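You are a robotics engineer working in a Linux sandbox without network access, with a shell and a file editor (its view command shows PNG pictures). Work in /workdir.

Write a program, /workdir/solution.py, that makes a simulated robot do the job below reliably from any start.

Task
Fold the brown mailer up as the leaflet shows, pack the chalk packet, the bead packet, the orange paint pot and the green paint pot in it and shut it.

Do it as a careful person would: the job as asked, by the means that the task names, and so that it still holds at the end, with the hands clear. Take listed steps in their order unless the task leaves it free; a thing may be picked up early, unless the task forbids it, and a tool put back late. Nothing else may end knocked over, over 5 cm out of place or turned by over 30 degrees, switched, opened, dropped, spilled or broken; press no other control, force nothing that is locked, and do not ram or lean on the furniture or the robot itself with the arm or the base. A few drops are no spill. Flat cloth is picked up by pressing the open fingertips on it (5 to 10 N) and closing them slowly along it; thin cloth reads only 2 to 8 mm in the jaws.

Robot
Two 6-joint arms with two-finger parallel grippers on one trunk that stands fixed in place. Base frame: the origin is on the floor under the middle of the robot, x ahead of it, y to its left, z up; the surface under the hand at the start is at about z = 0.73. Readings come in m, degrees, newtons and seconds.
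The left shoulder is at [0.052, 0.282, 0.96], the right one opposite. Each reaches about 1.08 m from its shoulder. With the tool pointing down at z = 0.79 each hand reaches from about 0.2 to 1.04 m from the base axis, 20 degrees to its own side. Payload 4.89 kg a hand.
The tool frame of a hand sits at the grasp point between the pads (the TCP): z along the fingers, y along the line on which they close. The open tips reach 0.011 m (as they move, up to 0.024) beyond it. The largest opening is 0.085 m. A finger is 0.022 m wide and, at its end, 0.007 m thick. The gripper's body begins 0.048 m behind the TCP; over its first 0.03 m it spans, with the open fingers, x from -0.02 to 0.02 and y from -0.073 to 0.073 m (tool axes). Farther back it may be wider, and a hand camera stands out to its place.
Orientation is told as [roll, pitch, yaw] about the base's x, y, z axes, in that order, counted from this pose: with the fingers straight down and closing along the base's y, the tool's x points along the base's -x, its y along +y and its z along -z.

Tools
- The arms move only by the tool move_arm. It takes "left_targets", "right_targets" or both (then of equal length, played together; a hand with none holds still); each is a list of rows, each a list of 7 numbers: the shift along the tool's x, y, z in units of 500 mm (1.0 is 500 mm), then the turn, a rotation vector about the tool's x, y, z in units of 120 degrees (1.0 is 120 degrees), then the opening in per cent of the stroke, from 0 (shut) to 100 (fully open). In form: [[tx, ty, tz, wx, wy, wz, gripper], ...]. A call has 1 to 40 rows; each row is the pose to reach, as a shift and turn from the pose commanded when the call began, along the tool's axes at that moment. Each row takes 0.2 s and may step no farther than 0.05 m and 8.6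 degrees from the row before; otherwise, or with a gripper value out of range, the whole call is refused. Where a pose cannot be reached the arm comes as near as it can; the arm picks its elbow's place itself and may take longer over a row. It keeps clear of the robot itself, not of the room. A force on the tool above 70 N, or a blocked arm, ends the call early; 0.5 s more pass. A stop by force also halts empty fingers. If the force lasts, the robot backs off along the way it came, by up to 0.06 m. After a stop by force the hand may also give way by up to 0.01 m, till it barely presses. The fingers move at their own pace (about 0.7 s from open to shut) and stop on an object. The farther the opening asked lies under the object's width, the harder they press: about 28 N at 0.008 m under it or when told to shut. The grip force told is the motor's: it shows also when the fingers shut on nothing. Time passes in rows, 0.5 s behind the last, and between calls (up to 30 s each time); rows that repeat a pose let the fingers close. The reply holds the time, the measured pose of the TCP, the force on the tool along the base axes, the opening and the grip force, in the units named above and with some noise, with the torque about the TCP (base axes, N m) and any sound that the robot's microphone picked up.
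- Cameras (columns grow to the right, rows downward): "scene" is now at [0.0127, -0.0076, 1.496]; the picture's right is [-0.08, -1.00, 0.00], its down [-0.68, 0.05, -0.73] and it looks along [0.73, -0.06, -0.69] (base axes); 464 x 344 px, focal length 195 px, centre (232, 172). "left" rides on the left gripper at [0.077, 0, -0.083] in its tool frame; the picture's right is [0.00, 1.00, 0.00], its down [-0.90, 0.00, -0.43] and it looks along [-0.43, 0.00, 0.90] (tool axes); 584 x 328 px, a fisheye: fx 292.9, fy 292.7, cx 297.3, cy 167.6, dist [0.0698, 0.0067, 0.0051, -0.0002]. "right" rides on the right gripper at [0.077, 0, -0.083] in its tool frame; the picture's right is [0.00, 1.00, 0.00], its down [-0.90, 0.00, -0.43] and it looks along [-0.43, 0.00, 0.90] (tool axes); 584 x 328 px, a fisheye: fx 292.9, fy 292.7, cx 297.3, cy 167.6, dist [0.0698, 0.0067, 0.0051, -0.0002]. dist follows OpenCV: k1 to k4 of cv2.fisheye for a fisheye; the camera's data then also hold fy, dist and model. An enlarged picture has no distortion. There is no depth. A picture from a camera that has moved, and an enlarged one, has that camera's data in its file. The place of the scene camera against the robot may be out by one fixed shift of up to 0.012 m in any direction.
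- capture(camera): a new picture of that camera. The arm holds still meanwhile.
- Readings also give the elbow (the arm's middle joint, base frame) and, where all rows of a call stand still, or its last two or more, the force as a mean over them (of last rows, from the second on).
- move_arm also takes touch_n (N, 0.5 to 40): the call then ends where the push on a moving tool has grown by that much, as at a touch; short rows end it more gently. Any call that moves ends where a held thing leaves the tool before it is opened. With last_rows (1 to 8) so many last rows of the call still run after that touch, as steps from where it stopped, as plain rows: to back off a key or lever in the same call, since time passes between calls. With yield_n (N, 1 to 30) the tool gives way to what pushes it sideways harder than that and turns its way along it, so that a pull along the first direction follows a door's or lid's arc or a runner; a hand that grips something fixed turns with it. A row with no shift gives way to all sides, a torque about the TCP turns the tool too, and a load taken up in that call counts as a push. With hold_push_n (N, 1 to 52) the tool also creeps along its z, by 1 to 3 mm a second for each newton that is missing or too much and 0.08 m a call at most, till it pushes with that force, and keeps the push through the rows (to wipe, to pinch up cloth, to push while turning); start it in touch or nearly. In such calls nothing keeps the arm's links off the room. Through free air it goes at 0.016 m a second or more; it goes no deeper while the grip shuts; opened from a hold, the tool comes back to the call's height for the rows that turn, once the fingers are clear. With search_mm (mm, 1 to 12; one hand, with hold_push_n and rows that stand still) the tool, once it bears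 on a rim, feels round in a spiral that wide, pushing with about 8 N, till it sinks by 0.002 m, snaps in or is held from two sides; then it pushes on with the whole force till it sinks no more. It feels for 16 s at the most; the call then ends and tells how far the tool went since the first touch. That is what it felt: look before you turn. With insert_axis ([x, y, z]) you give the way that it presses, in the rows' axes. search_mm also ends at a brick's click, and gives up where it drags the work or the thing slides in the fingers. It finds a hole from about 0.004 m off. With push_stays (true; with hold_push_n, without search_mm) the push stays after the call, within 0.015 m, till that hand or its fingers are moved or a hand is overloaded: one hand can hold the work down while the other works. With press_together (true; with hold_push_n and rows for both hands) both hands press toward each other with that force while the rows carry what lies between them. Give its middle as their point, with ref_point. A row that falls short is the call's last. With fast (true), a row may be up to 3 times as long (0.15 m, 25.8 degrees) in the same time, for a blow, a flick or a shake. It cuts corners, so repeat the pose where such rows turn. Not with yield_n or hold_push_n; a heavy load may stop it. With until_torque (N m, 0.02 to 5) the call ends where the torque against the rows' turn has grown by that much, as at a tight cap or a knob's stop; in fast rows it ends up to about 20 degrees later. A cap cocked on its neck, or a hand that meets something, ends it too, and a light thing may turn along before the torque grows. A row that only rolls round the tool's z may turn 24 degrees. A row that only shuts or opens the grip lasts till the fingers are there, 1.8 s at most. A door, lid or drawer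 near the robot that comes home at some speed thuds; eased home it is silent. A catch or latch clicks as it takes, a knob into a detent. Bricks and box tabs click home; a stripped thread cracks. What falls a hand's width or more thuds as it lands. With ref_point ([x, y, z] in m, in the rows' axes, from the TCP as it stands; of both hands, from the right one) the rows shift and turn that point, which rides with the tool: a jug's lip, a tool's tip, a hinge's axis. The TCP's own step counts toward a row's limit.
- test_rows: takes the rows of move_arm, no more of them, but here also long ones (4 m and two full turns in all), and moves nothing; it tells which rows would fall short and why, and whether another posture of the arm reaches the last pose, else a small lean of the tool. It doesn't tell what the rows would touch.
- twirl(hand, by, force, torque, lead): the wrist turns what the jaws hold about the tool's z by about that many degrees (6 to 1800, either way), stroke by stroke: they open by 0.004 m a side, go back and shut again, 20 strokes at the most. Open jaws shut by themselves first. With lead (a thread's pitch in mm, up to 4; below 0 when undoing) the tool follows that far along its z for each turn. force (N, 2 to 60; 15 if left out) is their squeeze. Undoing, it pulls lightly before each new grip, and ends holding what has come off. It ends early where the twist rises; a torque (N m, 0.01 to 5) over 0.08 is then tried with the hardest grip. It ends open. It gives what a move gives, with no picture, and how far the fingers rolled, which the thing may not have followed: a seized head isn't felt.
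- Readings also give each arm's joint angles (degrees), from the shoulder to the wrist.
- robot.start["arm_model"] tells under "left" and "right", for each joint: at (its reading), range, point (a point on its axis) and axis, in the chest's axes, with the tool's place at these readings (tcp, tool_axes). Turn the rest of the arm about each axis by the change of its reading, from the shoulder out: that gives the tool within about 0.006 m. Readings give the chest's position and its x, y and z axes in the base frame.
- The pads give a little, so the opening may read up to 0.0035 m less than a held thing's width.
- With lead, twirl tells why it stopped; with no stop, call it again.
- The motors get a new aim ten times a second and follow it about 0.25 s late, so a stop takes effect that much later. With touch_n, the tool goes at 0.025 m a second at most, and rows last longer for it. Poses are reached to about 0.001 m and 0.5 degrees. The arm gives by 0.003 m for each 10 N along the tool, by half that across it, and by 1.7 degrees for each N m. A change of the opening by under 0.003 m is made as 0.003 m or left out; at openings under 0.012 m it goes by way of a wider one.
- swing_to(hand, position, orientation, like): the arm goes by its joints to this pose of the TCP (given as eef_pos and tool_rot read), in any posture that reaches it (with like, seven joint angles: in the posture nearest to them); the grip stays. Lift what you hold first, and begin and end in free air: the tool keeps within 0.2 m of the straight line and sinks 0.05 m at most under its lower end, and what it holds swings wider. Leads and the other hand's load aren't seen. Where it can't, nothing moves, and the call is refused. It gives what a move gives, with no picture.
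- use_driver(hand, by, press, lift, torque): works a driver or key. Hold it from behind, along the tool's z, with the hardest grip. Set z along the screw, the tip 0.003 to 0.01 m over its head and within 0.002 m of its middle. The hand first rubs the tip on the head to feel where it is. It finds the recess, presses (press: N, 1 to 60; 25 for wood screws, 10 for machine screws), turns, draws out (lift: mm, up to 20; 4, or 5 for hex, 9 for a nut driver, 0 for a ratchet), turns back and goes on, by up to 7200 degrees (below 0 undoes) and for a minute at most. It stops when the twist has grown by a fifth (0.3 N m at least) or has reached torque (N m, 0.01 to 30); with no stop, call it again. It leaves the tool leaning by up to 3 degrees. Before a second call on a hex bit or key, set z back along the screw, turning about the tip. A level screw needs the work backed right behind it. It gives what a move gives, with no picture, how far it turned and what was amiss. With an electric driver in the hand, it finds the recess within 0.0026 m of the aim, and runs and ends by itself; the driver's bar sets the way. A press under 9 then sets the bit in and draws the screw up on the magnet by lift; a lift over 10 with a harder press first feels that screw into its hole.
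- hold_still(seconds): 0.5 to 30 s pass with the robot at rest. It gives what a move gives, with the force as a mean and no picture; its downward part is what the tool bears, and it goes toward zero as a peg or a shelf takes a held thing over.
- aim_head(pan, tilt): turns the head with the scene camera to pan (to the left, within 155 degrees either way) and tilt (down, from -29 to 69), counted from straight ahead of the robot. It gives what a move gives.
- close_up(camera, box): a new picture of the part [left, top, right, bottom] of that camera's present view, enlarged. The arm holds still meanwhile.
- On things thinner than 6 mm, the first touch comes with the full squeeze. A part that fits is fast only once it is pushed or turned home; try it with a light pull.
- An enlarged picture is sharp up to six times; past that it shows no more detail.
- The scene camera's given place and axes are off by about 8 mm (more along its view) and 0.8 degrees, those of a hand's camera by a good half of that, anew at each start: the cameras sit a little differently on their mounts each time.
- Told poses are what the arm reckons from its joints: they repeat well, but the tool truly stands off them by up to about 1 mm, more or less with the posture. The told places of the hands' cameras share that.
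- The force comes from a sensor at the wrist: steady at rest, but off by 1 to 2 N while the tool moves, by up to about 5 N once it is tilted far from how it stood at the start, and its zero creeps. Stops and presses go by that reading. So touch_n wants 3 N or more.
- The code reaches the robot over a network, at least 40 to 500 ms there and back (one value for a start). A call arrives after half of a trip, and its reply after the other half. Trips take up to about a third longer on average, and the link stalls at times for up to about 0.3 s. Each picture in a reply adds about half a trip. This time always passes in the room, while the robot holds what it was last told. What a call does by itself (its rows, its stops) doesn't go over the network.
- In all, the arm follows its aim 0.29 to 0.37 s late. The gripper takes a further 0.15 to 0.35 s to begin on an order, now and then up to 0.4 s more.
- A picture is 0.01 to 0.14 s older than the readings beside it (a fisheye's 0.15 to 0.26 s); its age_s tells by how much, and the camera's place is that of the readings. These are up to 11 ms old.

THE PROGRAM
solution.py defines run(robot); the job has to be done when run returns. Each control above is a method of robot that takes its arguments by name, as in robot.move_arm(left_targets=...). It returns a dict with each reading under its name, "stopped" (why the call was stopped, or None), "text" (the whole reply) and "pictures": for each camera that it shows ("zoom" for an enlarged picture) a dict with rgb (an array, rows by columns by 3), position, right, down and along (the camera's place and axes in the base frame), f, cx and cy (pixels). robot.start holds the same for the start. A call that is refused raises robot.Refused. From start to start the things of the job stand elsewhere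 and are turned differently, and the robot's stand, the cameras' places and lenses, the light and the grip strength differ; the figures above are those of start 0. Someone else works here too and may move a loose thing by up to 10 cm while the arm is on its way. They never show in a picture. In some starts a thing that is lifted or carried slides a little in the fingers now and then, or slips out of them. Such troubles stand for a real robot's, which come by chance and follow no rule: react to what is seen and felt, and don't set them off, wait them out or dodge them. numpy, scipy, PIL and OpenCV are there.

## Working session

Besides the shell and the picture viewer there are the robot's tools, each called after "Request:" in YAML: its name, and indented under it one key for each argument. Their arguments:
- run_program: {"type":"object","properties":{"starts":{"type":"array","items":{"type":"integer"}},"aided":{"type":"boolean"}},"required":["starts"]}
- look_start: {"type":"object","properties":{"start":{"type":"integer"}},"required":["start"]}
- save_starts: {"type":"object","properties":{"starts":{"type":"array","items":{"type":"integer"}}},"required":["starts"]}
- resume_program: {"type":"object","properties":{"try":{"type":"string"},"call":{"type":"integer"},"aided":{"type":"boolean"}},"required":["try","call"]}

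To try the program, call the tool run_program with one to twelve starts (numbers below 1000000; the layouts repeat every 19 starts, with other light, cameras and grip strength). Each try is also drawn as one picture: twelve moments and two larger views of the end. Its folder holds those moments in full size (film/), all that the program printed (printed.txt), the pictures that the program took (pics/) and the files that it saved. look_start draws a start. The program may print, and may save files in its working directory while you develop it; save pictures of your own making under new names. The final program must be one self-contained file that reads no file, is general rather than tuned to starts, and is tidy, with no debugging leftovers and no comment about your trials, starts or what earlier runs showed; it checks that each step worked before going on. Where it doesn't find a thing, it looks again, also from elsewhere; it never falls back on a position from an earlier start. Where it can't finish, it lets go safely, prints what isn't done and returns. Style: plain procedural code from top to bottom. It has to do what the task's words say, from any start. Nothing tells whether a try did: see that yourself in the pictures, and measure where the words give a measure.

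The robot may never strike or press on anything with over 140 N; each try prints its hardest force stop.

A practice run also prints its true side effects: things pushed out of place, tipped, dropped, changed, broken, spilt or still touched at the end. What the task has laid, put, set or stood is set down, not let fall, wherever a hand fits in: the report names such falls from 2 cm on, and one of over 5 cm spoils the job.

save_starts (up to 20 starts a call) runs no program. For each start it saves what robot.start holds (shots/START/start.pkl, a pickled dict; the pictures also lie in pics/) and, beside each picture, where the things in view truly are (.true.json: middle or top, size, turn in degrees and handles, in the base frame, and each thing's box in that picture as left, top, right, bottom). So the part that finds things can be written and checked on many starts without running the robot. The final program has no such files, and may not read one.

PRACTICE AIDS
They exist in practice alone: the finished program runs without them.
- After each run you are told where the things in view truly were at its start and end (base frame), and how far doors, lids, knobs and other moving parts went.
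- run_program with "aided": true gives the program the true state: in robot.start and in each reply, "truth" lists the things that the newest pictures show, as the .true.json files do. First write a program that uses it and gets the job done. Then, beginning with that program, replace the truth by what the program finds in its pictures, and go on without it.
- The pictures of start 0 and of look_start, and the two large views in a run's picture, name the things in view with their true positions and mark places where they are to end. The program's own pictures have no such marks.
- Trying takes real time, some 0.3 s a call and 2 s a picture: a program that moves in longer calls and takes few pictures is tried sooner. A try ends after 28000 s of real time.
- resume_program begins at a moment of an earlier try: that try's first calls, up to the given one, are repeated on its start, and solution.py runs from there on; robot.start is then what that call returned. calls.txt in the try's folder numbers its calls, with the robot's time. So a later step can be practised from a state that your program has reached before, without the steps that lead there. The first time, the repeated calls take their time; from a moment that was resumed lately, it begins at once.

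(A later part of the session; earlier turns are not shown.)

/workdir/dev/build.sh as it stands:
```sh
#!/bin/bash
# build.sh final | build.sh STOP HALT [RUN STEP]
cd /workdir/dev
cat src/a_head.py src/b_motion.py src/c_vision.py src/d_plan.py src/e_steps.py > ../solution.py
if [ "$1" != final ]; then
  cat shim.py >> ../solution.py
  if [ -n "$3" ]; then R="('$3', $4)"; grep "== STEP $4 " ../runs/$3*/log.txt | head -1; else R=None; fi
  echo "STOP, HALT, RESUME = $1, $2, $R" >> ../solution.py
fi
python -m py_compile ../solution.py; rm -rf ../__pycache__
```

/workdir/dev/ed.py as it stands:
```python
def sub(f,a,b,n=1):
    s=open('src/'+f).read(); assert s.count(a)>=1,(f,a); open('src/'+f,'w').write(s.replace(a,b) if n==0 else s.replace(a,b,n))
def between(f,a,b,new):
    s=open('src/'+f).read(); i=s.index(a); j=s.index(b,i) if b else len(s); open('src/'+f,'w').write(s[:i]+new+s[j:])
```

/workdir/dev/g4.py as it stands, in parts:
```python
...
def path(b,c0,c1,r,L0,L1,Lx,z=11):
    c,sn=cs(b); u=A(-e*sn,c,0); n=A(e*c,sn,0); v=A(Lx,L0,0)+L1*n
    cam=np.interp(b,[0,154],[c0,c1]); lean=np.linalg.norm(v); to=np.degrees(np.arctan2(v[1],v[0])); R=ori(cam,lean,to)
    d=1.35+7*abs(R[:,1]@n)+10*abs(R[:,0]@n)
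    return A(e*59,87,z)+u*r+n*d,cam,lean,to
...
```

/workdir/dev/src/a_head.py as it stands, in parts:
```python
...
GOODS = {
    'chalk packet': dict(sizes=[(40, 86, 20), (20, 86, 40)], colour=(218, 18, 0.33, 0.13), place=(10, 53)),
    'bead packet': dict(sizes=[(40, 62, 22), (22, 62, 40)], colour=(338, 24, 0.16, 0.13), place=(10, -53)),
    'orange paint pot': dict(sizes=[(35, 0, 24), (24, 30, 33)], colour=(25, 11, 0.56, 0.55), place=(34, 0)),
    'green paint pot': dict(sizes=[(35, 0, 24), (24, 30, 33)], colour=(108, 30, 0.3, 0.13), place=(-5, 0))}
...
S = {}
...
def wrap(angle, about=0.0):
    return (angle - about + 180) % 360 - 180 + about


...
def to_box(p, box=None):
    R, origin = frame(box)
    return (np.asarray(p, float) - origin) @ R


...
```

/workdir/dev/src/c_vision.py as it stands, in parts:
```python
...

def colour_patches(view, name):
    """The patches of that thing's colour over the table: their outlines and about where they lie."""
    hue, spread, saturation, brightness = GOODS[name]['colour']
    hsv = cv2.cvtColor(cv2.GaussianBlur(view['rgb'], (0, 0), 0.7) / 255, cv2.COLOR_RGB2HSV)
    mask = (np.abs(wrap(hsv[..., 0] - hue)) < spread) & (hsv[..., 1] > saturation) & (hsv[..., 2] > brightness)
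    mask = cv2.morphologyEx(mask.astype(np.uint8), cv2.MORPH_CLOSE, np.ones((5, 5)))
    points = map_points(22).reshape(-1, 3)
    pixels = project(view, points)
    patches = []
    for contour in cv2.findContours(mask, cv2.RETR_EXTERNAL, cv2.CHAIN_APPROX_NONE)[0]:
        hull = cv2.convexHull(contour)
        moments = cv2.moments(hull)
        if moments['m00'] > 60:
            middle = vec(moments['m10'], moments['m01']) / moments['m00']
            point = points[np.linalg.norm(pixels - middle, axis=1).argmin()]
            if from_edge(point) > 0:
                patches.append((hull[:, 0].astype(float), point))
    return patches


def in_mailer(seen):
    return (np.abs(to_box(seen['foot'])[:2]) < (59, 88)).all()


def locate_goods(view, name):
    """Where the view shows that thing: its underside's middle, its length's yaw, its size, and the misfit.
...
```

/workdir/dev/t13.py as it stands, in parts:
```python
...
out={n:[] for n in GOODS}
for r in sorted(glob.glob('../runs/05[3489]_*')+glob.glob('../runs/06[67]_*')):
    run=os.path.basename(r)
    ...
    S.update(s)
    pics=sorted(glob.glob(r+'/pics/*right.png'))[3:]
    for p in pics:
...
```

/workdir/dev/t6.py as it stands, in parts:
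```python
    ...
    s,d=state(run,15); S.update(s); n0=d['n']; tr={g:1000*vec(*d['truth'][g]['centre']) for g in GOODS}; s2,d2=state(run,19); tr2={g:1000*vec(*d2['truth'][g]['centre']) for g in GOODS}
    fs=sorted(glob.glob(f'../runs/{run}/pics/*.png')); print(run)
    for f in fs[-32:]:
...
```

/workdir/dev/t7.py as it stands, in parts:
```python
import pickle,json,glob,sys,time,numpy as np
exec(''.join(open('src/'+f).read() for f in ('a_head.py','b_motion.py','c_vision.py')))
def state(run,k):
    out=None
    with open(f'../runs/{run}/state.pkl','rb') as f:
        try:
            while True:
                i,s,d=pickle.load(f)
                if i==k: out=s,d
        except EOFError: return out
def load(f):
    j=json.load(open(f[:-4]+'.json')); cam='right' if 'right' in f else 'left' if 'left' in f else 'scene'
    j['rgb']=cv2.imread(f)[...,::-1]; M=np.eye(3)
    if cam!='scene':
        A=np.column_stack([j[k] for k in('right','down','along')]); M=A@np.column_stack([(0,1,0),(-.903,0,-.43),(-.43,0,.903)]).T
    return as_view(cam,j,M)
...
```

View /workdir/dev/v.png

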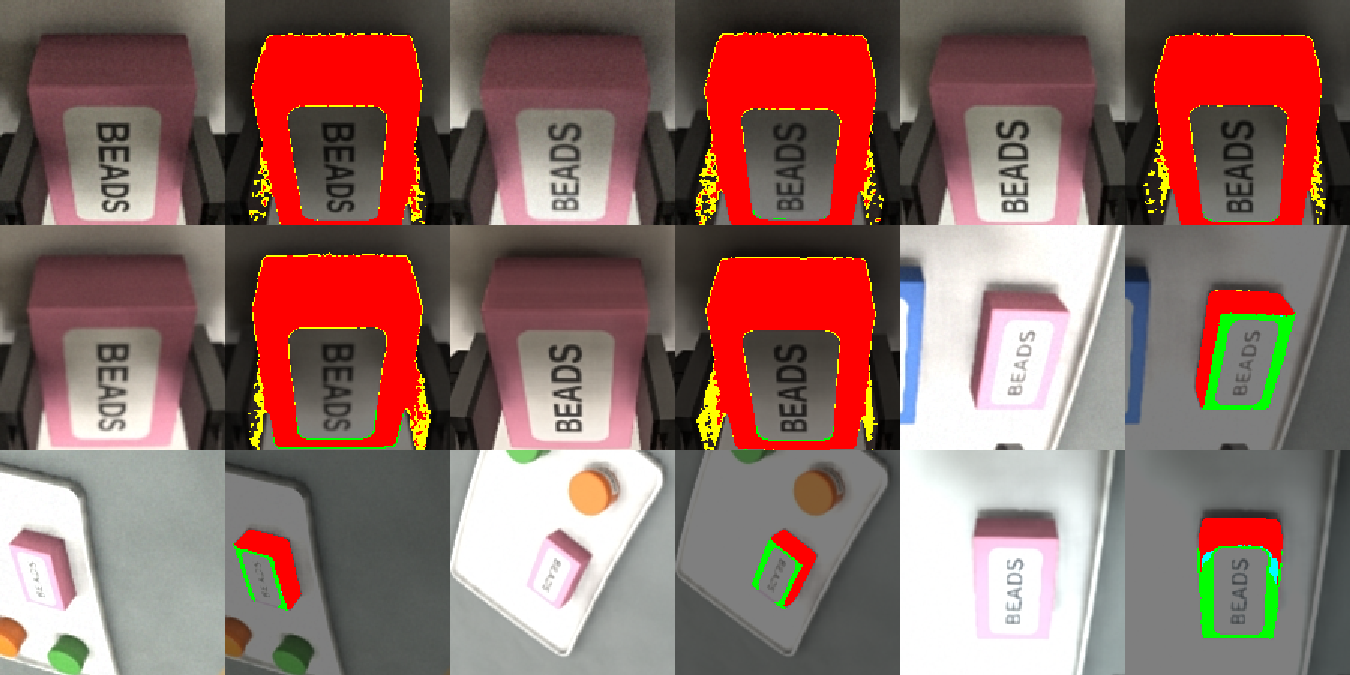

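```bash
cd /workdir/dev; python - <<'EOF'
from ed import *
sub('a_head.py',"colour=(338, 24, 0.16, 0.13)","colour=(327, 35, 0.16, 0.13)")
sub('c_vision.py',"""    mask = (np.abs(wrap(hsv[..., 0] - hue)) < spread) & (hsv[..., 1] > saturation) & (hsv[..., 2] > brightness)
""","""    saturation -= 0.09 * (hsv[..., 2] > 0.97)  # Overexposure washes a colour out.
    mask = (np.abs(wrap(hsv[..., 0] - hue)) < spread) & (hsv[..., 1] > saturation) & (hsv[..., 2] > brightness)
""")
EOF
cat > t14.py <<'EOF'
from t7 import *
import os,re,t7
part=int(sys.argv[1])
newp=colour_patches
src=open('src_bak5/c_vision.py').read(); a=src.index('def colour_patches'); b=src.index('def in_mailer')
exec(src[a:b].replace("def colour_patches","def oldp").replace("GOODS[name]['colour']","(338,24,0.16,0.13) if name[0]=='b' else GOODS[name]['colour']"))
cnt=0
for r in sorted(glob.glob('../runs/05[3489]_*')+glob.glob('../runs/06[67]_*'))[part::2]:
    run=os.path.basename(r)
    try: s,d=state(run,16 if run>'055' else 19)
    except Exception as e: continue
    S.update(s)
    allp=sorted(glob.glob(r+'/pics/*.png')); pics=sorted(glob.glob(r+'/pics/*right.png'))[3:]
    pics+=[p for p in allp if 'zoom' in p and pics[0]<p<pics[-1]]
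    for p in pics:
      v=load(p)
      for n in GOODS:
        A,B=oldp(v,n),newp(v,n)
        if len(A)==len(B) and all(a[0].shape==b[0].shape and (a[0]==b[0]).all() for a,b in zip(A,B)): continue
        res=[]
        for f in (oldp,newp):
            t7.colour_patches=f; res.append(locate_goods(v,n))
        cnt+=1; o,w=res
        fm=lambda x: x and f"{to_box(x['foot']).round(0)} {x['yaw']%180:.0f} {x['size'][0]} {x['miss']:.3f}"
        if o and (w is None or w['miss']>o['miss']+0.008) or n[0]!='b' and ((o is None)!=(w is None) or o and np.linalg.norm(o['foot']-w['foot'])>2.5): print(run,os.path.basename(p),n[:5],fm(o),'|',fm(w),flush=True)
print(cnt)
EOF
(OMP_NUM_THREADS=1 timeout 560 python t14.py 0 > /tmp/a0 2>&1 & OMP_NUM_THREADS=1 timeout 560 python t14.py 1 > /tmp/a1 2>&1; wait); cat /tmp/a0 /tmp/a1 | cut -c1-150 | head -60
```

```text
053_start20 255_right.png orang [ 135. -372.    3.] 56 35 0.058 | [ 135. -367.    3.] 136 35 0.030
058_start59 334_zoom.png chalk [ 5. 52.  2.] 175 20 0.116 | [ 123. -299.    2.] 21 20 0.077
066_start68 307_zoom.png chalk [21. 54.  3.] 4 40 0.085 | [ 108. -292.    2.] 20 20 0.082
066_start68 328_zoom.png chalk [21. 54.  3.] 4 40 0.086 | [ 135. -293.    3.] 7 40 0.084
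066_start76 282_zoom.png chalk [ 114. -307.    2.] 5 20 0.070 | [ 118. -309.    2.] 4 20 0.069
066_start76 303_zoom.png chalk [ 118. -308.    2.] 8 20 0.067 | [ 121. -309.    2.] 5 20 0.070
066_start76 342_zoom.png chalk [ 443. -294.    2.] 54 20 0.088 | [ 124. -307.    2.] 179 20 0.079
066_start78 276_zoom.png orang None | [ 11. -88.   2.] 6 24 0.355
066_start78 297_zoom.png orang None | [-17. -29.   2.] 129 24 0.228
066_start78 318_zoom.png orang None | [ 37. -84.   2.] 177 24 0.478
85
054_start45 316_right.png orang None | [   7. -342.    3.] 143 35 0.043
066_start71 311_zoom.png chalk [ 141. -304.    2.] 4 20 0.075 | [ 6. 50.  2.] 175 20 0.114
066_start73 301_zoom.png chalk [ 110. -303.    2.] 5 20 0.064 | [ 138. -310.    3.] 175 40 0.082
066_start73 322_zoom.png chalk [ 114. -304.    2.] 4 20 0.065 | [ 5. 50.  2.] 173 20 0.122
066_start73 340_zoom.png chalk [ 117. -305.    2.] 8 20 0.066 | [ 140. -311.    3.] 175 40 0.087
067_start84 299_zoom.png chalk [ 176. -305.    3.] 5 40 0.044 | [ 180. -306.    3.] 3 40 0.059
067_start84 337_zoom.png chalk [ 173. -305.    3.] 5 40 0.047 | [ 176. -306.    3.] 4 40 0.047
067_start84 358_zoom.png chalk [ 180. -307.    3.] 3 40 0.040 | [ 181. -308.    3.] 2 40 0.055
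067_start84 375_zoom.png chalk [ 176. -305.    3.] 5 40 0.041 | [ 180. -307.    3.] 3 40 0.045
79
```

```bash
cd /workdir/dev; ./build.sh final; cd ..; awk 'length>120' solution.py | wc -l; wc -l solution.py; python -m pyflakes solution.py 2>&1 | head; python - <<'EOF'
import ast,re
src=open('/workdir/solution.py').read(); t=ast.parse(src)
names=[n.name for n in t.body if isinstance(n,ast.FunctionDef)]+[x.id for n in t.body if isinstance(n,ast.Assign) for tg in n.targets for x in ast.walk(tg) if isinstance(x,ast.Name)]
print([n for n in names if len(re.findall(r'\b'+n+r'\b',src))<2])
EOF
grep -n "open(\|shim\|truth" solution.py
```

```text
0
1476 solution.py
python3.13: No module named pyflakes
['run']
```

Request:
run_program:
  starts: [111,112,113,114,115,116,117,118,119,120,121,122]

```text
start 111: the program ran to its end; ended at 877 s after 349 calls; force stops 0; side effects: none; picture: runs/068_start111/film.png
truly, at the start (base frame, m): brown mailer middle [0.691, 0.141, 0.731], turned -128.0 degrees; chalk packet middle [0.737, -0.285, 0.744], turned 71.0 degrees; brown mailer inside top [0.694, 0.138, 0.733], turned -128.0 degrees; bead packet middle [0.761, -0.217, 0.745], turned 71.0 degrees; orange paint pot middle [0.839, -0.32, 0.746], turned 71.0 degrees; green paint pot middle [0.862, -0.252, 0.746], turned 71.0 degrees; brown mailer front wall middle [0.619, 0.197, 0.731], turned to 0.0 degrees (shut 90.0, open 0.0); brown mailer right front ear middle [0.55, 0.107, 0.731], turned to -0.0 degrees (shut 90.0, open 0.0); brown mailer right outer wall middle [0.614, 0.044, 0.731], turned to -0.0 degrees (shut 90.0, open 0.0); brown mailer left front ear middle [0.69, 0.286, 0.731], turned to -0.0 degrees (shut 90.0, open 0.0);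 brown mailer right wall top middle [0.592, 0.016, 0.731], turned to 0.0 degrees (shut 90.0, open 0.0); brown mailer right inner wall middle [0.571, -0.012, 0.731], turned to 0.0 degrees (shut 90.0, open 0.0); brown mailer left outer wall middle [0.767, 0.238, 0.731], turned to -0.0 degrees (shut 90.0, open 0.0); brown mailer back wall middle [0.763, 0.084, 0.731], turned to -0.0 degrees (shut 90.0, open 0.0); brown mailer right back ear middle [0.691, -0.004, 0.731], turned to 0.0 degrees (shut 90.0, open 0.0); brown mailer left wall top middle [0.789, 0.266, 0.731], turned to 0.0 degrees (shut 90.0, open 0.0)
truly, at the end (base frame, m): brown mailer middle [0.71, 0.14, 0.731], turned -89.0 degrees; chalk packet middle [0.715, 0.195, 0.743], turned 92.0 degrees; brown mailer inside top [0.714, 0.14, 0.733], turned -89.0 degrees; bead packet middle [0.716, 0.084, 0.744], turned 90.0 degrees; orange paint pot middle [0.742, 0.141, 0.745], turned 65.0 degrees; green paint pot middle [0.697, 0.14, 0.745], turned 60.0 degrees; brown mailer left wall top middle [0.708, 0.228, 0.797], turned to 79.5 degrees (shut 90.0, open 0.0); brown mailer left front ear middle [0.675, 0.227, 0.763], turned to 89.5 degrees (shut 90.0, open 0.0)
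truly, parts that move: brown mailer front wall turns from 90 (shut) to 0 (open) degrees: 0 at the start, 0 to 161.1 on the way, 89.2 at the end; brown mailer right front ear turns from 90 (shut) to 0 (open) degrees: -0 at the start, -77.8 to 149.9 on the way, 89.5 at the end; brown mailer right outer wall turns from 90 (shut) to 0 (open) degrees: -0 at the start, -0.1 to 90.4 on the way, 89.7 at the end; brown mailer left front ear turns from 90 (shut) to 0 (open) degrees: -0 at the start, -77.8 to 147.6 on the way, 89.5 at the end; brown mailer right wall top turns from 90 (shut) to 0 (open) degrees: 0 at the start, -3.2 to 80.4 on the way, 78.8 at the end; brown mailer right inner wall turns from 90 (shut) to 0 (open) degrees: 0 at the start, 0 to 123.1 on the way, 100.1 at the end; brown mailer left outer wall turns from 90 (shut) to 0 (open) degrees: -0 at the start, -0.1 to 90.5 on the way, 89.7 at the end; brown mailer back wall turns from 90 (shut) to 0 (open) degrees: -0 at the start, -0 to 159.3 on the way, 91.1 at the end
pack the chalk packet: the chalk packet is not held by its middle
The mailer is folded, packed and shut.

start 112: the program ran to its end; ended at 845 s after 334 calls; force stops 0; side effects: none; picture: runs/068_start112/film.png
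truly, at the start (base frame, m): brown mailer middle [0.696, 0.162, 0.731], turned -93.0 degrees; chalk packet middle [0.723, -0.224, 0.744], turned 45.0 degrees; brown mailer inside top [0.7, 0.162, 0.733], turned -93.0 degrees; bead packet middle [0.774, -0.173, 0.745], turned 45.0 degrees; orange paint pot middle [0.799, -0.299, 0.746], turned 45.0 degrees; green paint pot middle [0.85, -0.248, 0.746], turned 45.0 degrees; brown mailer front wall middle [0.605, 0.168, 0.731], turned to 0.0 degrees (shut 90.0, open 0.0); brown mailer left front ear middle [0.613, 0.281, 0.731], turned to -0.0 degrees (shut 90.0, open 0.0); brown mailer right front ear middle [0.599, 0.054, 0.731], turned to -0.0 degrees (shut 90.0, open 0.0); brown mailer left outer wall middle [0.704, 0.285, 0.731], turned to -0.0 degrees (shut 90.0, open 0.0); brown mailer right outer wall middle [0.689, 0.039, 0.731], turned to -0.0 degrees (shut 90.0, open 0.0); brown mailer left wall top middle [0.706, 0.321, 0.731], turned to 0.0 degrees (shut 90.0, open 0.0); brown mailer right wall top middle [0.687, 0.003, 0.731], turned to 0.0 degrees (shut 90.0, open 0.0); goods tray middle [0.774, -0.223, 0.736], turned 45.0 degrees; brown mailer left inner wall middle [0.708, 0.356, 0.731], turned to 0.0 degrees (shut 90.0, open 0.0); brown mailer right inner wall middle [0.684, -0.032, 0.731], turned to 0.0 degrees (shut 90.0, open 0.0)
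truly, at the end (base frame, m): brown mailer middle [0.687, 0.183, 0.731], turned -90.0 degrees; chalk packet middle [0.696, 0.241, 0.743], turned 91.0 degrees; brown mailer inside top [0.691, 0.183, 0.733], turned -90.0 degrees; bead packet middle [0.693, 0.129, 0.744], turned 88.0 degrees; orange paint pot middle [0.721, 0.185, 0.745], turned 35.0 degrees; green paint pot middle [0.675, 0.184, 0.745], turned 33.0 degrees; brown mailer left wall top middle [0.687, 0.271, 0.797], turned to 79.2 degrees (shut 90.0, open 0.0); brown mailer left front ear middle [0.654, 0.27, 0.763], turned to 89.5 degrees (shut 90.0, open 0.0); brown mailer left outer wall middle [0.687, 0.274, 0.764], turned to 89.7 degrees (shut 90.0, open 0.0); brown mailer left inner wall middle [0.687, 0.267, 0.766], turned to 100.1 degrees (shut 90.0, open 0.0); brown mailer left back ear middle [0.719, 0.271, 0.762], turned to 89.5 degrees (shut 90.0, open 0.0)
truly, parts that move: brown mailer front wall turns from 90 (shut) to 0 (open) degrees: 0 at the start, 0 to 161.1 on the way, 89.3 at the end; brown mailer left front ear turns from 90 (shut) to 0 (open) degrees: -0 at the start, -77.8 to 148.7 on the way, 89.5 at the end; brown mailer right front ear turns from 90 (shut) to 0 (open) degrees: -0 at the start, -77.8 to 149 on the way, 89.5 at the end; brown mailer left outer wall turns from 90 (shut) to 0 (open) degrees: -0 at the start, -0.1 to 90.5 on the way, 89.7 at the end; brown mailer right outer wall turns from 90 (shut) to 0 (open) degrees: -0 at the start, -0.1 to 90.4 on the way, 89.7 at the end; brown mailer left wall top turns from 90 (shut) to 0 (open) degrees: 0 at the start, -3.3 to 80.5 on the way, 79.2 at the end; brown mailer right wall top turns from 90 (shut) to 0 (open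) degrees: 0 at the start, -3.1 to 80.1 on the way, 78.2 at the end; brown mailer left inner wall turns from 90 (shut) to 0 (open) degrees: 0 at the start, -0.1 to 125.7 on the way, 100.1 at the end
The mailer is folded, packed and shut.

start 113: the program ran to its end; ended at 888 s after 351 calls; force stops 0; side effects: none; picture: runs/068_start113/film.png
truly, at the start (base frame, m): brown mailer middle [0.787, 0.187, 0.731], turned -69.0 degrees; chalk packet middle [0.886, -0.292, 0.744], turned 161.0 degrees; brown mailer inside top [0.791, 0.188, 0.733], turned -69.0 degrees; bead packet middle [0.818, -0.268, 0.745], turned 161.0 degrees; orange paint pot middle [0.921, -0.191, 0.746], turned 161.0 degrees; green paint pot middle [0.853, -0.167, 0.746], turned 161.0 degrees; brown mailer left front ear middle [0.663, 0.261, 0.731], turned to -0.0 degrees (shut 90.0, open 0.0); brown mailer front wall middle [0.702, 0.154, 0.731], turned to 0.0 degrees (shut 90.0, open 0.0); goods tray middle [0.863, -0.247, 0.736], turned 161.0 degrees; brown mailer left outer wall middle [0.743, 0.302, 0.731], turned to -0.0 degrees (shut 90.0, open 0.0); brown mailer left wall top middle [0.731, 0.336, 0.731], turned to 0.0 degrees (shut 90.0, open 0.0); brown mailer left inner wall middle [0.718, 0.369, 0.731], turned to 0.0 degrees (shut 90.0, open 0.0); brown mailer right front ear middle [0.743, 0.048, 0.731], turned to -0.0 degrees (shut 90.0, open 0.0); brown mailer left back ear middle [0.831, 0.325, 0.731], turned to 0.0 degrees (shut 90.0, open 0.0); brown mailer back wall middle [0.873, 0.219, 0.731], turned to -0.0 degrees (shut 90.0, open 0.0); brown mailer right outer wall middle [0.831, 0.071, 0.731], turned to -0.0 degrees (shut 90.0,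 open 0.0)
truly, at the end (base frame, m): brown mailer middle [0.757, 0.15, 0.731], turned -87.0 degrees; chalk packet middle [0.761, 0.206, 0.743], turned 93.0 degrees; brown mailer inside top [0.761, 0.15, 0.733], turned -87.0 degrees; bead packet middle [0.766, 0.095, 0.744], turned 91.0 degrees; orange paint pot middle [0.789, 0.152, 0.745], turned 148.0 degrees; green paint pot middle [0.743, 0.15, 0.745], turned 146.0 degrees
truly, parts that move: brown mailer left front ear turns from 90 (shut) to 0 (open) degrees: -0 at the start, -77.2 to 148.7 on the way, 89.5 at the end; brown mailer front wall turns from 90 (shut) to 0 (open) degrees: 0 at the start, 0 to 160.9 on the way, 89.3 at the end; brown mailer left outer wall turns from 90 (shut) to 0 (open) degrees: -0 at the start, -0.1 to 90.5 on the way, 89.7 at the end; brown mailer left wall top turns from 90 (shut) to 0 (open) degrees: 0 at the start, -3.2 to 81 on the way, 79.2 at the end; brown mailer left inner wall turns from 90 (shut) to 0 (open) degrees: 0 at the start, 0 to 127 on the way, 100.2 at the end; brown mailer right front ear turns from 90 (shut) to 0 (open) degrees: -0 at the start, -77.2 to 147.3 on the way, 89.5 at the end; brown mailer left back ear turns from 90 (shut) to 0 (open) degrees: 0 at the start, -60.4 to 148.6 on the way, 89.5 at the end; brown mailer back wall turns from 90 (shut) to 0 (open) degrees: -0 at the start, -0 to 157.6 on the way, 91.1 at the end
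The mailer is folded, packed and shut.

start 114: the program ran to its end; ended at 906 s after 346 calls; force stops 0; side effects: none; picture: runs/068_start114/film.png
truly, at the start (base frame, m): brown mailer middle [0.772, 0.201, 0.731], turned -97.0 degrees; chalk packet middle [0.897, -0.291, 0.744], turned 149.0 degrees; brown mailer inside top [0.776, 0.2, 0.733], turned -97.0 degrees; bead packet middle [0.836, -0.254, 0.745], turned 149.0 degrees; orange paint pot middle [0.952, -0.199, 0.746], turned 149.0 degrees; green paint pot middle [0.891, -0.162, 0.746], turned 149.0 degrees; brown mailer front wall middle [0.681, 0.211, 0.731], turned to 0.0 degrees (shut 90.0, open 0.0); brown mailer left front ear middle [0.695, 0.324, 0.731], turned to -0.0 degrees (shut 90.0, open 0.0); brown mailer left outer wall middle [0.786, 0.323, 0.731], turned to -0.0 degrees (shut 90.0, open 0.0); brown mailer left wall top middle [0.79, 0.359, 0.731], turned to 0.0 degrees (shut 90.0, open 0.0); brown mailer right front ear middle [0.669, 0.098, 0.731], turned to -0.0 degrees (shut 90.0, open 0.0); brown mailer left inner wall middle [0.794, 0.394, 0.731], turned to 0.0 degrees (shut 90.0, open 0.0); brown mailer right outer wall middle [0.757, 0.078, 0.731], turned to -0.0 degrees (shut 90.0, open 0.0); brown mailer back wall middle [0.863, 0.19, 0.731], turned to -0.0 degrees (shut 90.0, open 0.0); brown mailer left back ear middle [0.874, 0.303, 0.731], turned to 0.0 degrees (shut 90.0, open 0.0); brown mailer right wall top middle [0.753, 0.042, 0.731], turned to 0.0 degrees (shut 90.0, open 0.0)
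truly, at the end (base frame, m): brown mailer middle [0.727, 0.149, 0.731], turned -89.0 degrees; chalk packet middle [0.734, 0.204, 0.743], turned 91.0 degrees; brown mailer inside top [0.731, 0.149, 0.733], turned -89.0 degrees; bead packet middle [0.733, 0.095, 0.744], turned 90.0 degrees; orange paint pot middle [0.759, 0.15, 0.745], turned 136.0 degrees; green paint pot middle [0.711, 0.149, 0.745], turned 133.0 degrees
truly, parts that move: brown mailer front wall turns from 90 (shut) to 0 (open) degrees: 0 at the start, 0 to 161 on the way, 89.2 at the end; brown mailer left front ear turns from 90 (shut) to 0 (open) degrees: -0 at the start, -77.5 to 147.2 on the way, 89.5 at the end; brown mailer left outer wall turns from 90 (shut) to 0 (open) degrees: -0 at the start, -0.1 to 90.5 on the way, 89.7 at the end; brown mailer left wall top turns from 90 (shut) to 0 (open) degrees: 0 at the start, -3.2 to 81.4 on the way, 79.8 at the end; brown mailer right front ear turns from 90 (shut) to 0 (open) degrees: -0 at the start, -77.5 to 148.1 on the way, 89.5 at the end; brown mailer left inner wall turns from 90 (shut) to 0 (open) degrees: 0 at the start, -0.1 to 125.6 on the way, 99.5 at the end; brown mailer right outer wall turns from 90 (shut) to 0 (open) degrees: -0 at the start, -0.1 to 90.4 on the way, 89.7 at the end; brown mailer back wall turns from 90 (shut) to 0 (open) degrees: -0 at the start, -0 to 160.2 on the way, 91.1 at the end
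The mailer is folded, packed and shut.

start 115: the program ran to its end; ended at 787 s after 336 calls; force stops 0; side effects: none; picture: runs/068_start115/film.png
truly, at the start (base frame, m): brown mailer middle [0.638, 0.123, 0.731], turned -106.0 degrees; chalk packet middle [0.779, -0.358, 0.744], turned 170.0 degrees; brown mailer inside top [0.642, 0.122, 0.733], turned -106.0 degrees; bead packet middle [0.708, -0.346, 0.745], turned 170.0 degrees; orange paint pot middle [0.796, -0.253, 0.746], turned 170.0 degrees; green paint pot middle [0.725, -0.241, 0.746], turned 170.0 degrees; brown mailer front wall middle [0.55, 0.148, 0.731], turned to 0.0 degrees (shut 90.0, open 0.0); brown mailer left front ear middle [0.582, 0.257, 0.731], turned to -0.0 degrees (shut 90.0, open 0.0); brown mailer right front ear middle [0.521, 0.038, 0.731], turned to -0.0 degrees (shut 90.0, open 0.0); brown mailer left outer wall middle [0.671, 0.242, 0.731], turned to -0.0 degrees (shut 90.0, open 0.0); brown mailer right outer wall middle [0.605, 0.004, 0.731], turned to -0.0 degrees (shut 90.0, open 0.0); brown mailer back wall middle [0.726, 0.099, 0.731], turned to -0.0 degrees (shut 90.0, open 0.0); brown mailer left wall top middle [0.681, 0.277, 0.731], turned to 0.0 degrees (shut 90.0, open 0.0); brown mailer right wall top middle [0.595, -0.03, 0.731], turned to 0.0 degrees (shut 90.0, open 0.0); brown mailer left back ear middle [0.755, 0.209, 0.731], turned to 0.0 degrees (shut 90.0, open 0.0); brown mailer right back ear middle [0.694, -0.011, 0.731], turned to 0.0 degrees (shut 90.0, open 0.0)
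truly, at the end (base frame, m): brown mailer middle [0.662, 0.123, 0.731], turned -89.0 degrees; chalk packet middle [0.668, 0.18, 0.743], turned 91.0 degrees; brown mailer inside top [0.666, 0.123, 0.733], turned -89.0 degrees; bead packet middle [0.667, 0.068, 0.744], turned 92.0 degrees; orange paint pot middle [0.692, 0.124, 0.745], turned 159.0 degrees; green paint pot middle [0.647, 0.124, 0.745], turned 157.0 degrees; brown mailer left wall top middle [0.66, 0.211, 0.797], turned to 79.4 degrees (shut 90.0, open 0.0); goods tray middle [0.749, -0.318, 0.736], turned 170.0 degrees; brown mailer left front ear middle [0.627, 0.21, 0.763], turned to 89.5 degrees (shut 90.0, open 0.0); brown mailer left outer wall middle [0.66, 0.214, 0.764], turned to 89.7 degrees (shut 90.0, open 0.0)
truly, parts that move: brown mailer front wall turns from 90 (shut) to 0 (open) degrees: 0 at the start, 0 to 161.2 on the way, 89.3 at the end; brown mailer left front ear turns from 90 (shut) to 0 (open) degrees: -0 at the start, -78.1 to 147.3 on the way, 89.5 at the end; brown mailer right front ear turns from 90 (shut) to 0 (open) degrees: -0 at the start, -78.1 to 147.8 on the way, 89.5 at the end; brown mailer left outer wall turns from 90 (shut) to 0 (open) degrees: -0 at the start, -0.1 to 90.5 on the way, 89.7 at the end; brown mailer right outer wall turns from 90 (shut) to 0 (open) degrees: -0 at the start, -0.1 to 90.4 on the way, 89.7 at the end; brown mailer back wall turns from 90 (shut) to 0 (open) degrees: -0 at the start, -0 to 159.9 on the way, 91.1 at the end; brown mailer left wall top turns from 90 (shut) to 0 (open) degrees: 0 at the start, -3.2 to 80.9 on the way, 79.4 at the end; brown mailer right wall top turns from 90 (shut) to 0 (open) degrees: 0 at the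 start, -3.2 to 80.3 on the way, 78.8 at the end
The mailer is folded, packed and shut.

start 116: the program ran to its end; ended at 966 s after 394 calls; force stops 0; side effects: none; picture: runs/068_start116/film.png
truly, at the start (base frame, m): brown mailer middle [0.717, 0.169, 0.731], turned -63.0 degrees; chalk packet middle [0.72, -0.248, 0.744], turned 110.0 degrees; brown mailer inside top [0.721, 0.171, 0.733], turned -63.0 degrees; bead packet middle [0.695, -0.18, 0.745], turned 110.0 degrees; orange paint pot middle [0.82, -0.21, 0.746], turned 110.0 degrees; green paint pot middle [0.795, -0.143, 0.746], turned 110.0 degrees; brown mailer left front ear middle [0.585, 0.229, 0.731], turned to -0.0 degrees (shut 90.0, open 0.0); brown mailer left outer wall middle [0.66, 0.279, 0.731], turned to -0.0 degrees (shut 90.0, open 0.0); brown mailer left wall top middle [0.644, 0.311, 0.731], turned to 0.0 degrees (shut 90.0, open 0.0); brown mailer front wall middle [0.636, 0.127, 0.731], turned to 0.0 degrees (shut 90.0, open 0.0); brown mailer left inner wall middle [0.627, 0.342, 0.731], turned to 0.0 degrees (shut 90.0, open 0.0); brown mailer left back ear middle [0.745, 0.312, 0.731], turned to 0.0 degrees (shut 90.0, open 0.0); brown mailer back wall middle [0.798, 0.211, 0.731], turned to -0.0 degrees (shut 90.0, open 0.0); brown mailer right front ear middle [0.689, 0.027, 0.731], turned to -0.0 degrees (shut 90.0, open 0.0); brown mailer right outer wall middle [0.774, 0.059, 0.731], turned to -0.0 degrees (shut 90.0, open 0.0); brown mailer left lid wing middle [0.831, 0.345, 0.731], turned to 0.0 degrees (shut 90.0, open 0.0)
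truly, at the end (base frame, m): brown mailer middle [0.729, 0.181, 0.731], turned -89.0 degrees; chalk packet middle [0.737, 0.238, 0.743], turned 92.0 degrees; brown mailer inside top [0.733, 0.182, 0.733], turned -89.0 degrees; bead packet middle [0.734, 0.124, 0.744], turned 91.0 degrees; orange paint pot middle [0.761, 0.182, 0.745], turned 92.0 degrees; green paint pot middle [0.712, 0.18, 0.745], turned 90.0 degrees; brown mailer left front ear middle [0.694, 0.268, 0.763], turned to 89.5 degrees (shut 90.0, open 0.0); brown mailer left wall top middle [0.728, 0.269, 0.797], turned to 79.9 degrees (shut 90.0, open 0.0)
truly, parts that move: brown mailer left front ear turns from 90 (shut) to 0 (open) degrees: -0 at the start, -77.1 to 147.9 on the way, 89.5 at the end; brown mailer left outer wall turns from 90 (shut) to 0 (open) degrees: -0 at the start, -0.1 to 90.4 on the way, 89.7 at the end; brown mailer left wall top turns from 90 (shut) to 0 (open) degrees: 0 at the start, -3.2 to 81.8 on the way, 79.9 at the end; brown mailer front wall turns from 90 (shut) to 0 (open) degrees: 0 at the start, 0 to 160.9 on the way, 89.3 at the end; brown mailer left inner wall turns from 90 (shut) to 0 (open) degrees: 0 at the start, 0 to 124.6 on the way, 99.4 at the end; brown mailer left back ear turns from 90 (shut) to 0 (open) degrees: 0 at the start, -70.7 to 148.4 on the way, 89.5 at the end; brown mailer back wall turns from 90 (shut) to 0 (open) degrees: -0 at the start, -0 to 160.5 on the way, 91.1 at the end; brown mailer right front ear turns from 90 (shut) to 0 (open) degrees: -0 at the start, -77.1 to 147.6 on the way, 89.5 at the end
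pack the chalk packet: the chalk packet slipped out of the fingers
pack the chalk packet: the chalk packet slipped out of the fingers
The mailer is folded, packed and shut.

start 117: the program ran to its end; ended at 479 s after 184 calls; force stops 0; side effects: none; picture: runs/068_start117/film.png
truly, at the start (base frame, m): brown mailer middle [0.571, 0.035, 0.731], turned -106.0 degrees; chalk packet middle [0.808, -0.258, 0.744], turned -118.0 degrees; brown mailer inside top [0.575, 0.034, 0.733], turned -106.0 degrees; bead packet middle [0.774, -0.322, 0.745], turned -118.0 degrees; orange paint pot middle [0.713, -0.208, 0.746], turned -118.0 degrees; green paint pot middle [0.68, -0.272, 0.746], turned -118.0 degrees; brown mailer left outer wall middle [0.605, 0.154, 0.731], turned to -0.0 degrees (shut 90.0, open 0.0); brown mailer left wall top middle [0.614, 0.188, 0.731], turned to 0.0 degrees (shut 90.0, open 0.0); brown mailer left back ear middle [0.689, 0.12, 0.731], turned to 0.0 degrees (shut 90.0, open 0.0); brown mailer left inner wall middle [0.624, 0.222, 0.731], turned to 0.0 degrees (shut 90.0, open 0.0); brown mailer left front ear middle [0.515, 0.169, 0.731], turned to -0.0 degrees (shut 90.0, open 0.0); brown mailer left lid wing middle [0.774, 0.085, 0.731], turned to 0.0 degrees (shut 90.0, open 0.0); brown mailer back wall middle [0.659, 0.01, 0.731], turned to -0.0 degrees (shut 90.0, open 0.0); goods tray middle [0.76, -0.273, 0.736], turned -118.0 degrees; brown mailer front wall middle [0.483, 0.059, 0.731], turned to 0.0 degrees (shut 90.0, open 0.0); brown mailer lid middle [0.746, -0.014, 0.731], turned to -0.0 degrees (shut 90.0, open 0.0)
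truly, at the end (base frame, m): brown mailer middle [0.555, 0.021, 0.731], turned -91.0 degrees; chalk packet middle [0.806, -0.259, 0.744], turned -117.0 degrees; brown mailer inside top [0.559, 0.021, 0.733], turned -91.0 degrees; bead packet middle [0.774, -0.323, 0.745], turned -117.0 degrees; orange paint pot middle [0.711, -0.21, 0.746], turned -117.0 degrees; green paint pot middle [0.678, -0.275, 0.746], turned -117.0 degrees; brown mailer front wall middle [0.495, 0.021, 0.764], turned to 87.2 degrees (shut 90.0, open 0.0); brown mailer back wall middle [0.619, 0.02, 0.764], turned to 81.8 degrees (shut 90.0, open 0.0); brown mailer right front ear middle [0.52, -0.068, 0.764], turned to 86.5 degrees (shut 90.0, open 0.0); brown mailer right back ear middle [0.592, -0.069, 0.766], turned to 84.4 degrees (shut 90.0, open 0.0); brown mailer right outer wall middle [0.554, -0.103, 0.732], turned to 0.2 degrees (shut 90.0, open 0.0); brown mailer left back ear middle [0.594, 0.11, 0.766], turned to 85.6 degrees (shut 90.0, open 0.0); brown mailer lid middle [0.654, 0.02, 0.845], turned to -23.4 degrees (shut 90.0, open 0.0); brown mailer right wall top middle [0.554, -0.138, 0.732], turned to -0.3 degrees (shut 90.0, open 0.0); brown mailer right lid wing middle [0.653, -0.084, 0.845], turned to -0.0 degrees (shut 90.0, open 0.0); brown mailer left outer wall middle [0.557, 0.144, 0.731], turned to -0.0 degrees (shut 90.0, open 0.0)
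truly, parts that move: brown mailer left outer wall turns from 90 (shut) to 0 (open) degrees: -0 at the start, -0 to 0.3 on the way, -0 at the end; brown mailer left wall top turns from 90 (shut) to 0 (open) degrees: 0 at the start, -0.1 to 0 on the way, -0.1 at the end; brown mailer left back ear turns from 90 (shut) to 0 (open) degrees: 0 at the start, -70.7 to 148.5 on the way, 85.6 at the end; brown mailer left inner wall turns from 90 (shut) to 0 (open) degrees: 0 at the start, -0.1 to 0 on the way, -0.1 at the end; brown mailer left front ear turns from 90 (shut) to 0 (open) degrees: -0 at the start, -78.7 to -0 on the way, -43 at the end; brown mailer left lid wing turns from 90 (shut) to 0 (open) degrees: 0 at the start, 0 to 0.1 on the way, -0 at the end; brown mailer back wall turns from 90 (shut) to 0 (open) degrees: -0 at the start, -0 to 160.4 on the way, 81.8 at the end; brown mailer front wall turns from 90 (shut) to 0 (open) degrees: 0 at the start, 0 to 161.4 on the way, 87.2 at the end
fold the ears in: the arm was stopped: left hand out of reach, approached as far as the arm can, row 1 (row 1: the arm would meet the robot's body; short by 0.005 m and 0.0 degrees)
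let go: the arm was stopped: left hand out of reach, approached as far as the arm can, row 1 (row 1: the arm would meet the robot's body; short by 0.006 m and 0.0 degrees)
fold the ears in: the arm was stopped: left hand out of reach, approached as far as the arm can, row 1 (row 1: the arm would meet the robot's body; short by 0.004 m and 0.0 degrees)
let go: the arm was stopped: left hand out of reach, approached as far as the arm can, row 1 (row 1: the arm would meet the robot's body; short by 0.007 m and 0.0 degrees)
fold the ears in: the arm was stopped: left hand out of reach, approached as far as the arm can, row 1 (row 1: the arm would meet the robot's body; short by 0.007 m and 0.0 degrees)
let go: the arm was stopped: left hand out of reach, approached as far as the arm can, row 1 (row 1: the arm would meet the robot's body; short by 0.003 m and 0.0 degrees)
fold the ears in: the arm was stopped: left hand out of reach, approached as far as the arm can, row 1 (row 1: the arm would meet the robot's body; short by 0.007 m and 0.0 degrees)
let go: the arm was stopped: left hand out of reach, approached as far as the arm can, row 1 (row 1: the arm would meet the robot's body; short by 0.007 m and 0.0 degrees)
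fold the ears in: the arm was stopped: left hand out of reach, approached as far as the arm can, row 1 (row 1: the arm would meet the robot's body; short by 0.007 m and 0.0 degrees)
let go: the arm was stopped: left hand out of reach, approached as far as the arm can, row 1 (row 1: the arm would meet the robot's body; short by 0.006 m and 0.0 degrees)
fold the ears in: the arm was stopped: left hand out of reach, approached as far as the arm can, row 1 (row 1: the arm would meet the robot's body; short by 0.008 m and 0.0 degrees)
let go: the arm was stopped: left hand out of reach, approached as far as the arm can, row 1 (row 1: the arm would meet the robot's body; short by 0.007 m and 0.0 degrees)
Not done: fold the ears in, raise the right side wall, turn the right side wall over, latch the right side wall, raise the left side wall, turn the left side wall over, latch the left side wall, pack the chalk packet, pack the bead packet, pack the orange paint pot, pack the green paint pot, crease the tuck flap, fold the wings in, tuck the flap in, press the lid shut

start 118: the program ran to its end; ended at 796 s after 349 calls; force stops 1, the hardest at 70 N; side effects: none; picture: runs/068_start118/film.png
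truly, at the start (base frame, m): brown mailer middle [0.758, 0.037, 0.731], turned -55.0 degrees; chalk packet middle [0.825, -0.253, 0.744], turned -71.0 degrees; brown mailer inside top [0.761, 0.039, 0.733], turned -55.0 degrees; bead packet middle [0.848, -0.321, 0.745], turned -71.0 degrees; orange paint pot middle [0.724, -0.288, 0.746], turned -71.0 degrees; green paint pot middle [0.747, -0.356, 0.746], turned -71.0 degrees; brown mailer left front ear middle [0.619, 0.079, 0.731], turned to -0.0 degrees (shut 90.0, open 0.0); goods tray middle [0.803, -0.298, 0.736], turned -71.0 degrees; brown mailer left inner wall middle [0.647, 0.197, 0.731], turned to 0.0 degrees (shut 90.0, open 0.0); brown mailer left wall top middle [0.667, 0.168, 0.731], turned to 0.0 degrees (shut 90.0, open 0.0); brown mailer left outer wall middle [0.687, 0.138, 0.731], turned to -0.0 degrees (shut 90.0, open 0.0); brown mailer front wall middle [0.683, -0.015, 0.731], turned to 0.0 degrees (shut 90.0, open 0.0); brown mailer left back ear middle [0.767, 0.182, 0.731], turned to 0.0 degrees (shut 90.0, open 0.0); brown mailer back wall middle [0.833, 0.089, 0.731], turned to -0.0 degrees (shut 90.0, open 0.0); brown mailer right front ear middle [0.748, -0.108, 0.731], turned to -0.0 degrees (shut 90.0, open 0.0)
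truly, at the end (base frame, m): brown mailer middle [0.729, 0.153, 0.731], turned -91.0 degrees; chalk packet middle [0.738, 0.208, 0.743], turned -91.0 degrees; brown mailer inside top [0.733, 0.153, 0.733], turned -91.0 degrees; bead packet middle [0.731, 0.098, 0.744], turned -91.0 degrees; orange paint pot middle [0.761, 0.153, 0.745], turned -84.0 degrees; green paint pot middle [0.711, 0.153, 0.745], turned -77.0 degrees
truly, parts that move: brown mailer left front ear turns from 90 (shut) to 0 (open) degrees: -0 at the start, -78.2 to 148.6 on the way, 89.5 at the end; brown mailer left inner wall turns from 90 (shut) to 0 (open) degrees: 0 at the start, -0.1 to 124.8 on the way, 100.2 at the end; brown mailer left wall top turns from 90 (shut) to 0 (open) degrees: 0 at the start, -3.3 to 80.3 on the way, 79.1 at the end; brown mailer left outer wall turns from 90 (shut) to 0 (open) degrees: -0 at the start, -0.1 to 90.5 on the way, 89.7 at the end; brown mailer front wall turns from 90 (shut) to 0 (open) degrees: 0 at the start, 0 to 161.2 on the way, 89.3 at the end; brown mailer left back ear turns from 90 (shut) to 0 (open) degrees: 0 at the start, -53.7 to 147.9 on the way, 89.5 at the end; brown mailer back wall turns from 90 (shut) to 0 (open) degrees: -0 at the start, -0 to 155.5 on the way, 91 at the end; brown mailer right front ear turns from 90 (shut) to 0 (open) degrees: -0 at the start, -78.2 to 149.5 on the way, 89.5 at the end
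The mailer is folded, packed and shut.

start 119: the program ran to its end; ended at 925 s after 387 calls; force stops 1, the hardest at 70 N; side effects: none; picture: runs/068_start119/film.png
truly, at the start (base frame, m): brown mailer middle [0.695, 0.1, 0.731], turned -115.0 degrees; chalk packet middle [0.819, -0.216, 0.744], turned -108.0 degrees; brown mailer inside top [0.698, 0.098, 0.733], turned -115.0 degrees; bead packet middle [0.797, -0.284, 0.745], turned -108.0 degrees; orange paint pot middle [0.718, -0.182, 0.746], turned -108.0 degrees; green paint pot middle [0.695, -0.251, 0.746], turned -108.0 degrees; brown mailer left front ear middle [0.662, 0.242, 0.731], turned to -0.0 degrees (shut 90.0, open 0.0); brown mailer left outer wall middle [0.748, 0.212, 0.731], turned to -0.0 degrees (shut 90.0, open 0.0); brown mailer left wall top middle [0.763, 0.244, 0.731], turned to 0.0 degrees (shut 90.0, open 0.0); brown mailer left inner wall middle [0.778, 0.276, 0.731], turned to 0.0 degrees (shut 90.0, open 0.0); brown mailer front wall middle [0.612, 0.139, 0.731], turned to 0.0 degrees (shut 90.0, open 0.0); brown mailer left back ear middle [0.825, 0.164, 0.731], turned to 0.0 degrees (shut 90.0, open 0.0); brown mailer back wall middle [0.778, 0.061, 0.731], turned to -0.0 degrees (shut 90.0, open 0.0); brown mailer right front ear middle [0.565, 0.036, 0.731], turned to -0.0 degrees (shut 90.0, open 0.0); brown mailer left lid wing middle [0.904, 0.116, 0.731], turned to 0.0 degrees (shut 90.0, open 0.0); brown mailer right outer wall middle [0.642, -0.011, 0.731], turned to -0.0 degrees (shut 90.0, open 0.0)
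truly, at the end (base frame, m): brown mailer middle [0.701, 0.157, 0.731], turned -88.0 degrees; chalk packet middle [0.704, 0.211, 0.743], turned -88.0 degrees; brown mailer inside top [0.705, 0.157, 0.733], turned -88.0 degrees; bead packet middle [0.704, 0.102, 0.744], turned -89.0 degrees; orange paint pot middle [0.733, 0.157, 0.745], turned -126.0 degrees; green paint pot middle [0.681, 0.156, 0.745], turned -121.0 degrees; brown mailer left wall top middle [0.698, 0.245, 0.797], turned to 79.5 degrees (shut 90.0, open 0.0); brown mailer left front ear middle [0.665, 0.244, 0.763], turned to 89.5 degrees (shut 90.0, open 0.0); brown mailer left outer wall middle [0.698, 0.248, 0.764], turned to 89.7 degrees (shut 90.0, open 0.0)
truly, parts that move: brown mailer left front ear turns from 90 (shut) to 0 (open) degrees: -0 at the start, -77.6 to 147.3 on the way, 89.5 at the end; brown mailer left outer wall turns from 90 (shut) to 0 (open) degrees: -0 at the start, -0.1 to 90.4 on the way, 89.7 at the end; brown mailer left wall top turns from 90 (shut) to 0 (open) degrees: 0 at the start, -3.2 to 81.2 on the way, 79.5 at the end; brown mailer left inner wall turns from 90 (shut) to 0 (open) degrees: 0 at the start, -0.1 to 125.8 on the way, 99.9 at the end; brown mailer front wall turns from 90 (shut) to 0 (open) degrees: 0 at the start, 0 to 161 on the way, 89.3 at the end; brown mailer left back ear turns from 90 (shut) to 0 (open) degrees: 0 at the start, -71.1 to 149.9 on the way, 89.5 at the end; brown mailer back wall turns from 90 (shut) to 0 (open) degrees: -0 at the start, -0 to 160.5 on the way, 91 at the end; brown mailer right front ear turns from 90 (shut) to 0 (open) degrees: -0 at the start, -77.6 to 146.7 on the way, 89.5 at the end
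raise the back wall: the flap could not be caught
The mailer is folded, packed and shut.

start 120: the program ran to its end; ended at 898 s after 330 calls; force stops 0; side effects: none; picture: runs/068_start120/film.png
truly, at the start (base frame, m): brown mailer middle [0.699, 0.2, 0.731], turned -112.0 degrees; chalk packet middle [0.764, -0.253, 0.744], turned -155.0 degrees; brown mailer inside top [0.703, 0.198, 0.733], turned -112.0 degrees; bead packet middle [0.699, -0.283, 0.745], turned -155.0 degrees; orange paint pot middle [0.719, -0.156, 0.746], turned -155.0 degrees; green paint pot middle [0.654, -0.186, 0.746], turned -155.0 degrees; brown mailer front wall middle [0.615, 0.234, 0.731], turned to 0.0 degrees (shut 90.0, open 0.0); brown mailer left front ear middle [0.659, 0.339, 0.731], turned to -0.0 degrees (shut 90.0, open 0.0); brown mailer left outer wall middle [0.746, 0.314, 0.731], turned to -0.0 degrees (shut 90.0, open 0.0); brown mailer left wall top middle [0.76, 0.347, 0.731], turned to 0.0 degrees (shut 90.0, open 0.0); brown mailer right front ear middle [0.573, 0.129, 0.731], turned to -0.0 degrees (shut 90.0, open 0.0); goods tray middle [0.717, -0.237, 0.736], turned -155.0 degrees; brown mailer back wall middle [0.784, 0.165, 0.731], turned to -0.0 degrees (shut 90.0, open 0.0); brown mailer right outer wall middle [0.652, 0.085, 0.731], turned to -0.0 degrees (shut 90.0, open 0.0); brown mailer left inner wall middle [0.773, 0.38, 0.731], turned to 0.0 degrees (shut 90.0, open 0.0); brown mailer left back ear middle [0.826, 0.271, 0.731], turned to 0.0 degrees (shut 90.0, open 0.0)
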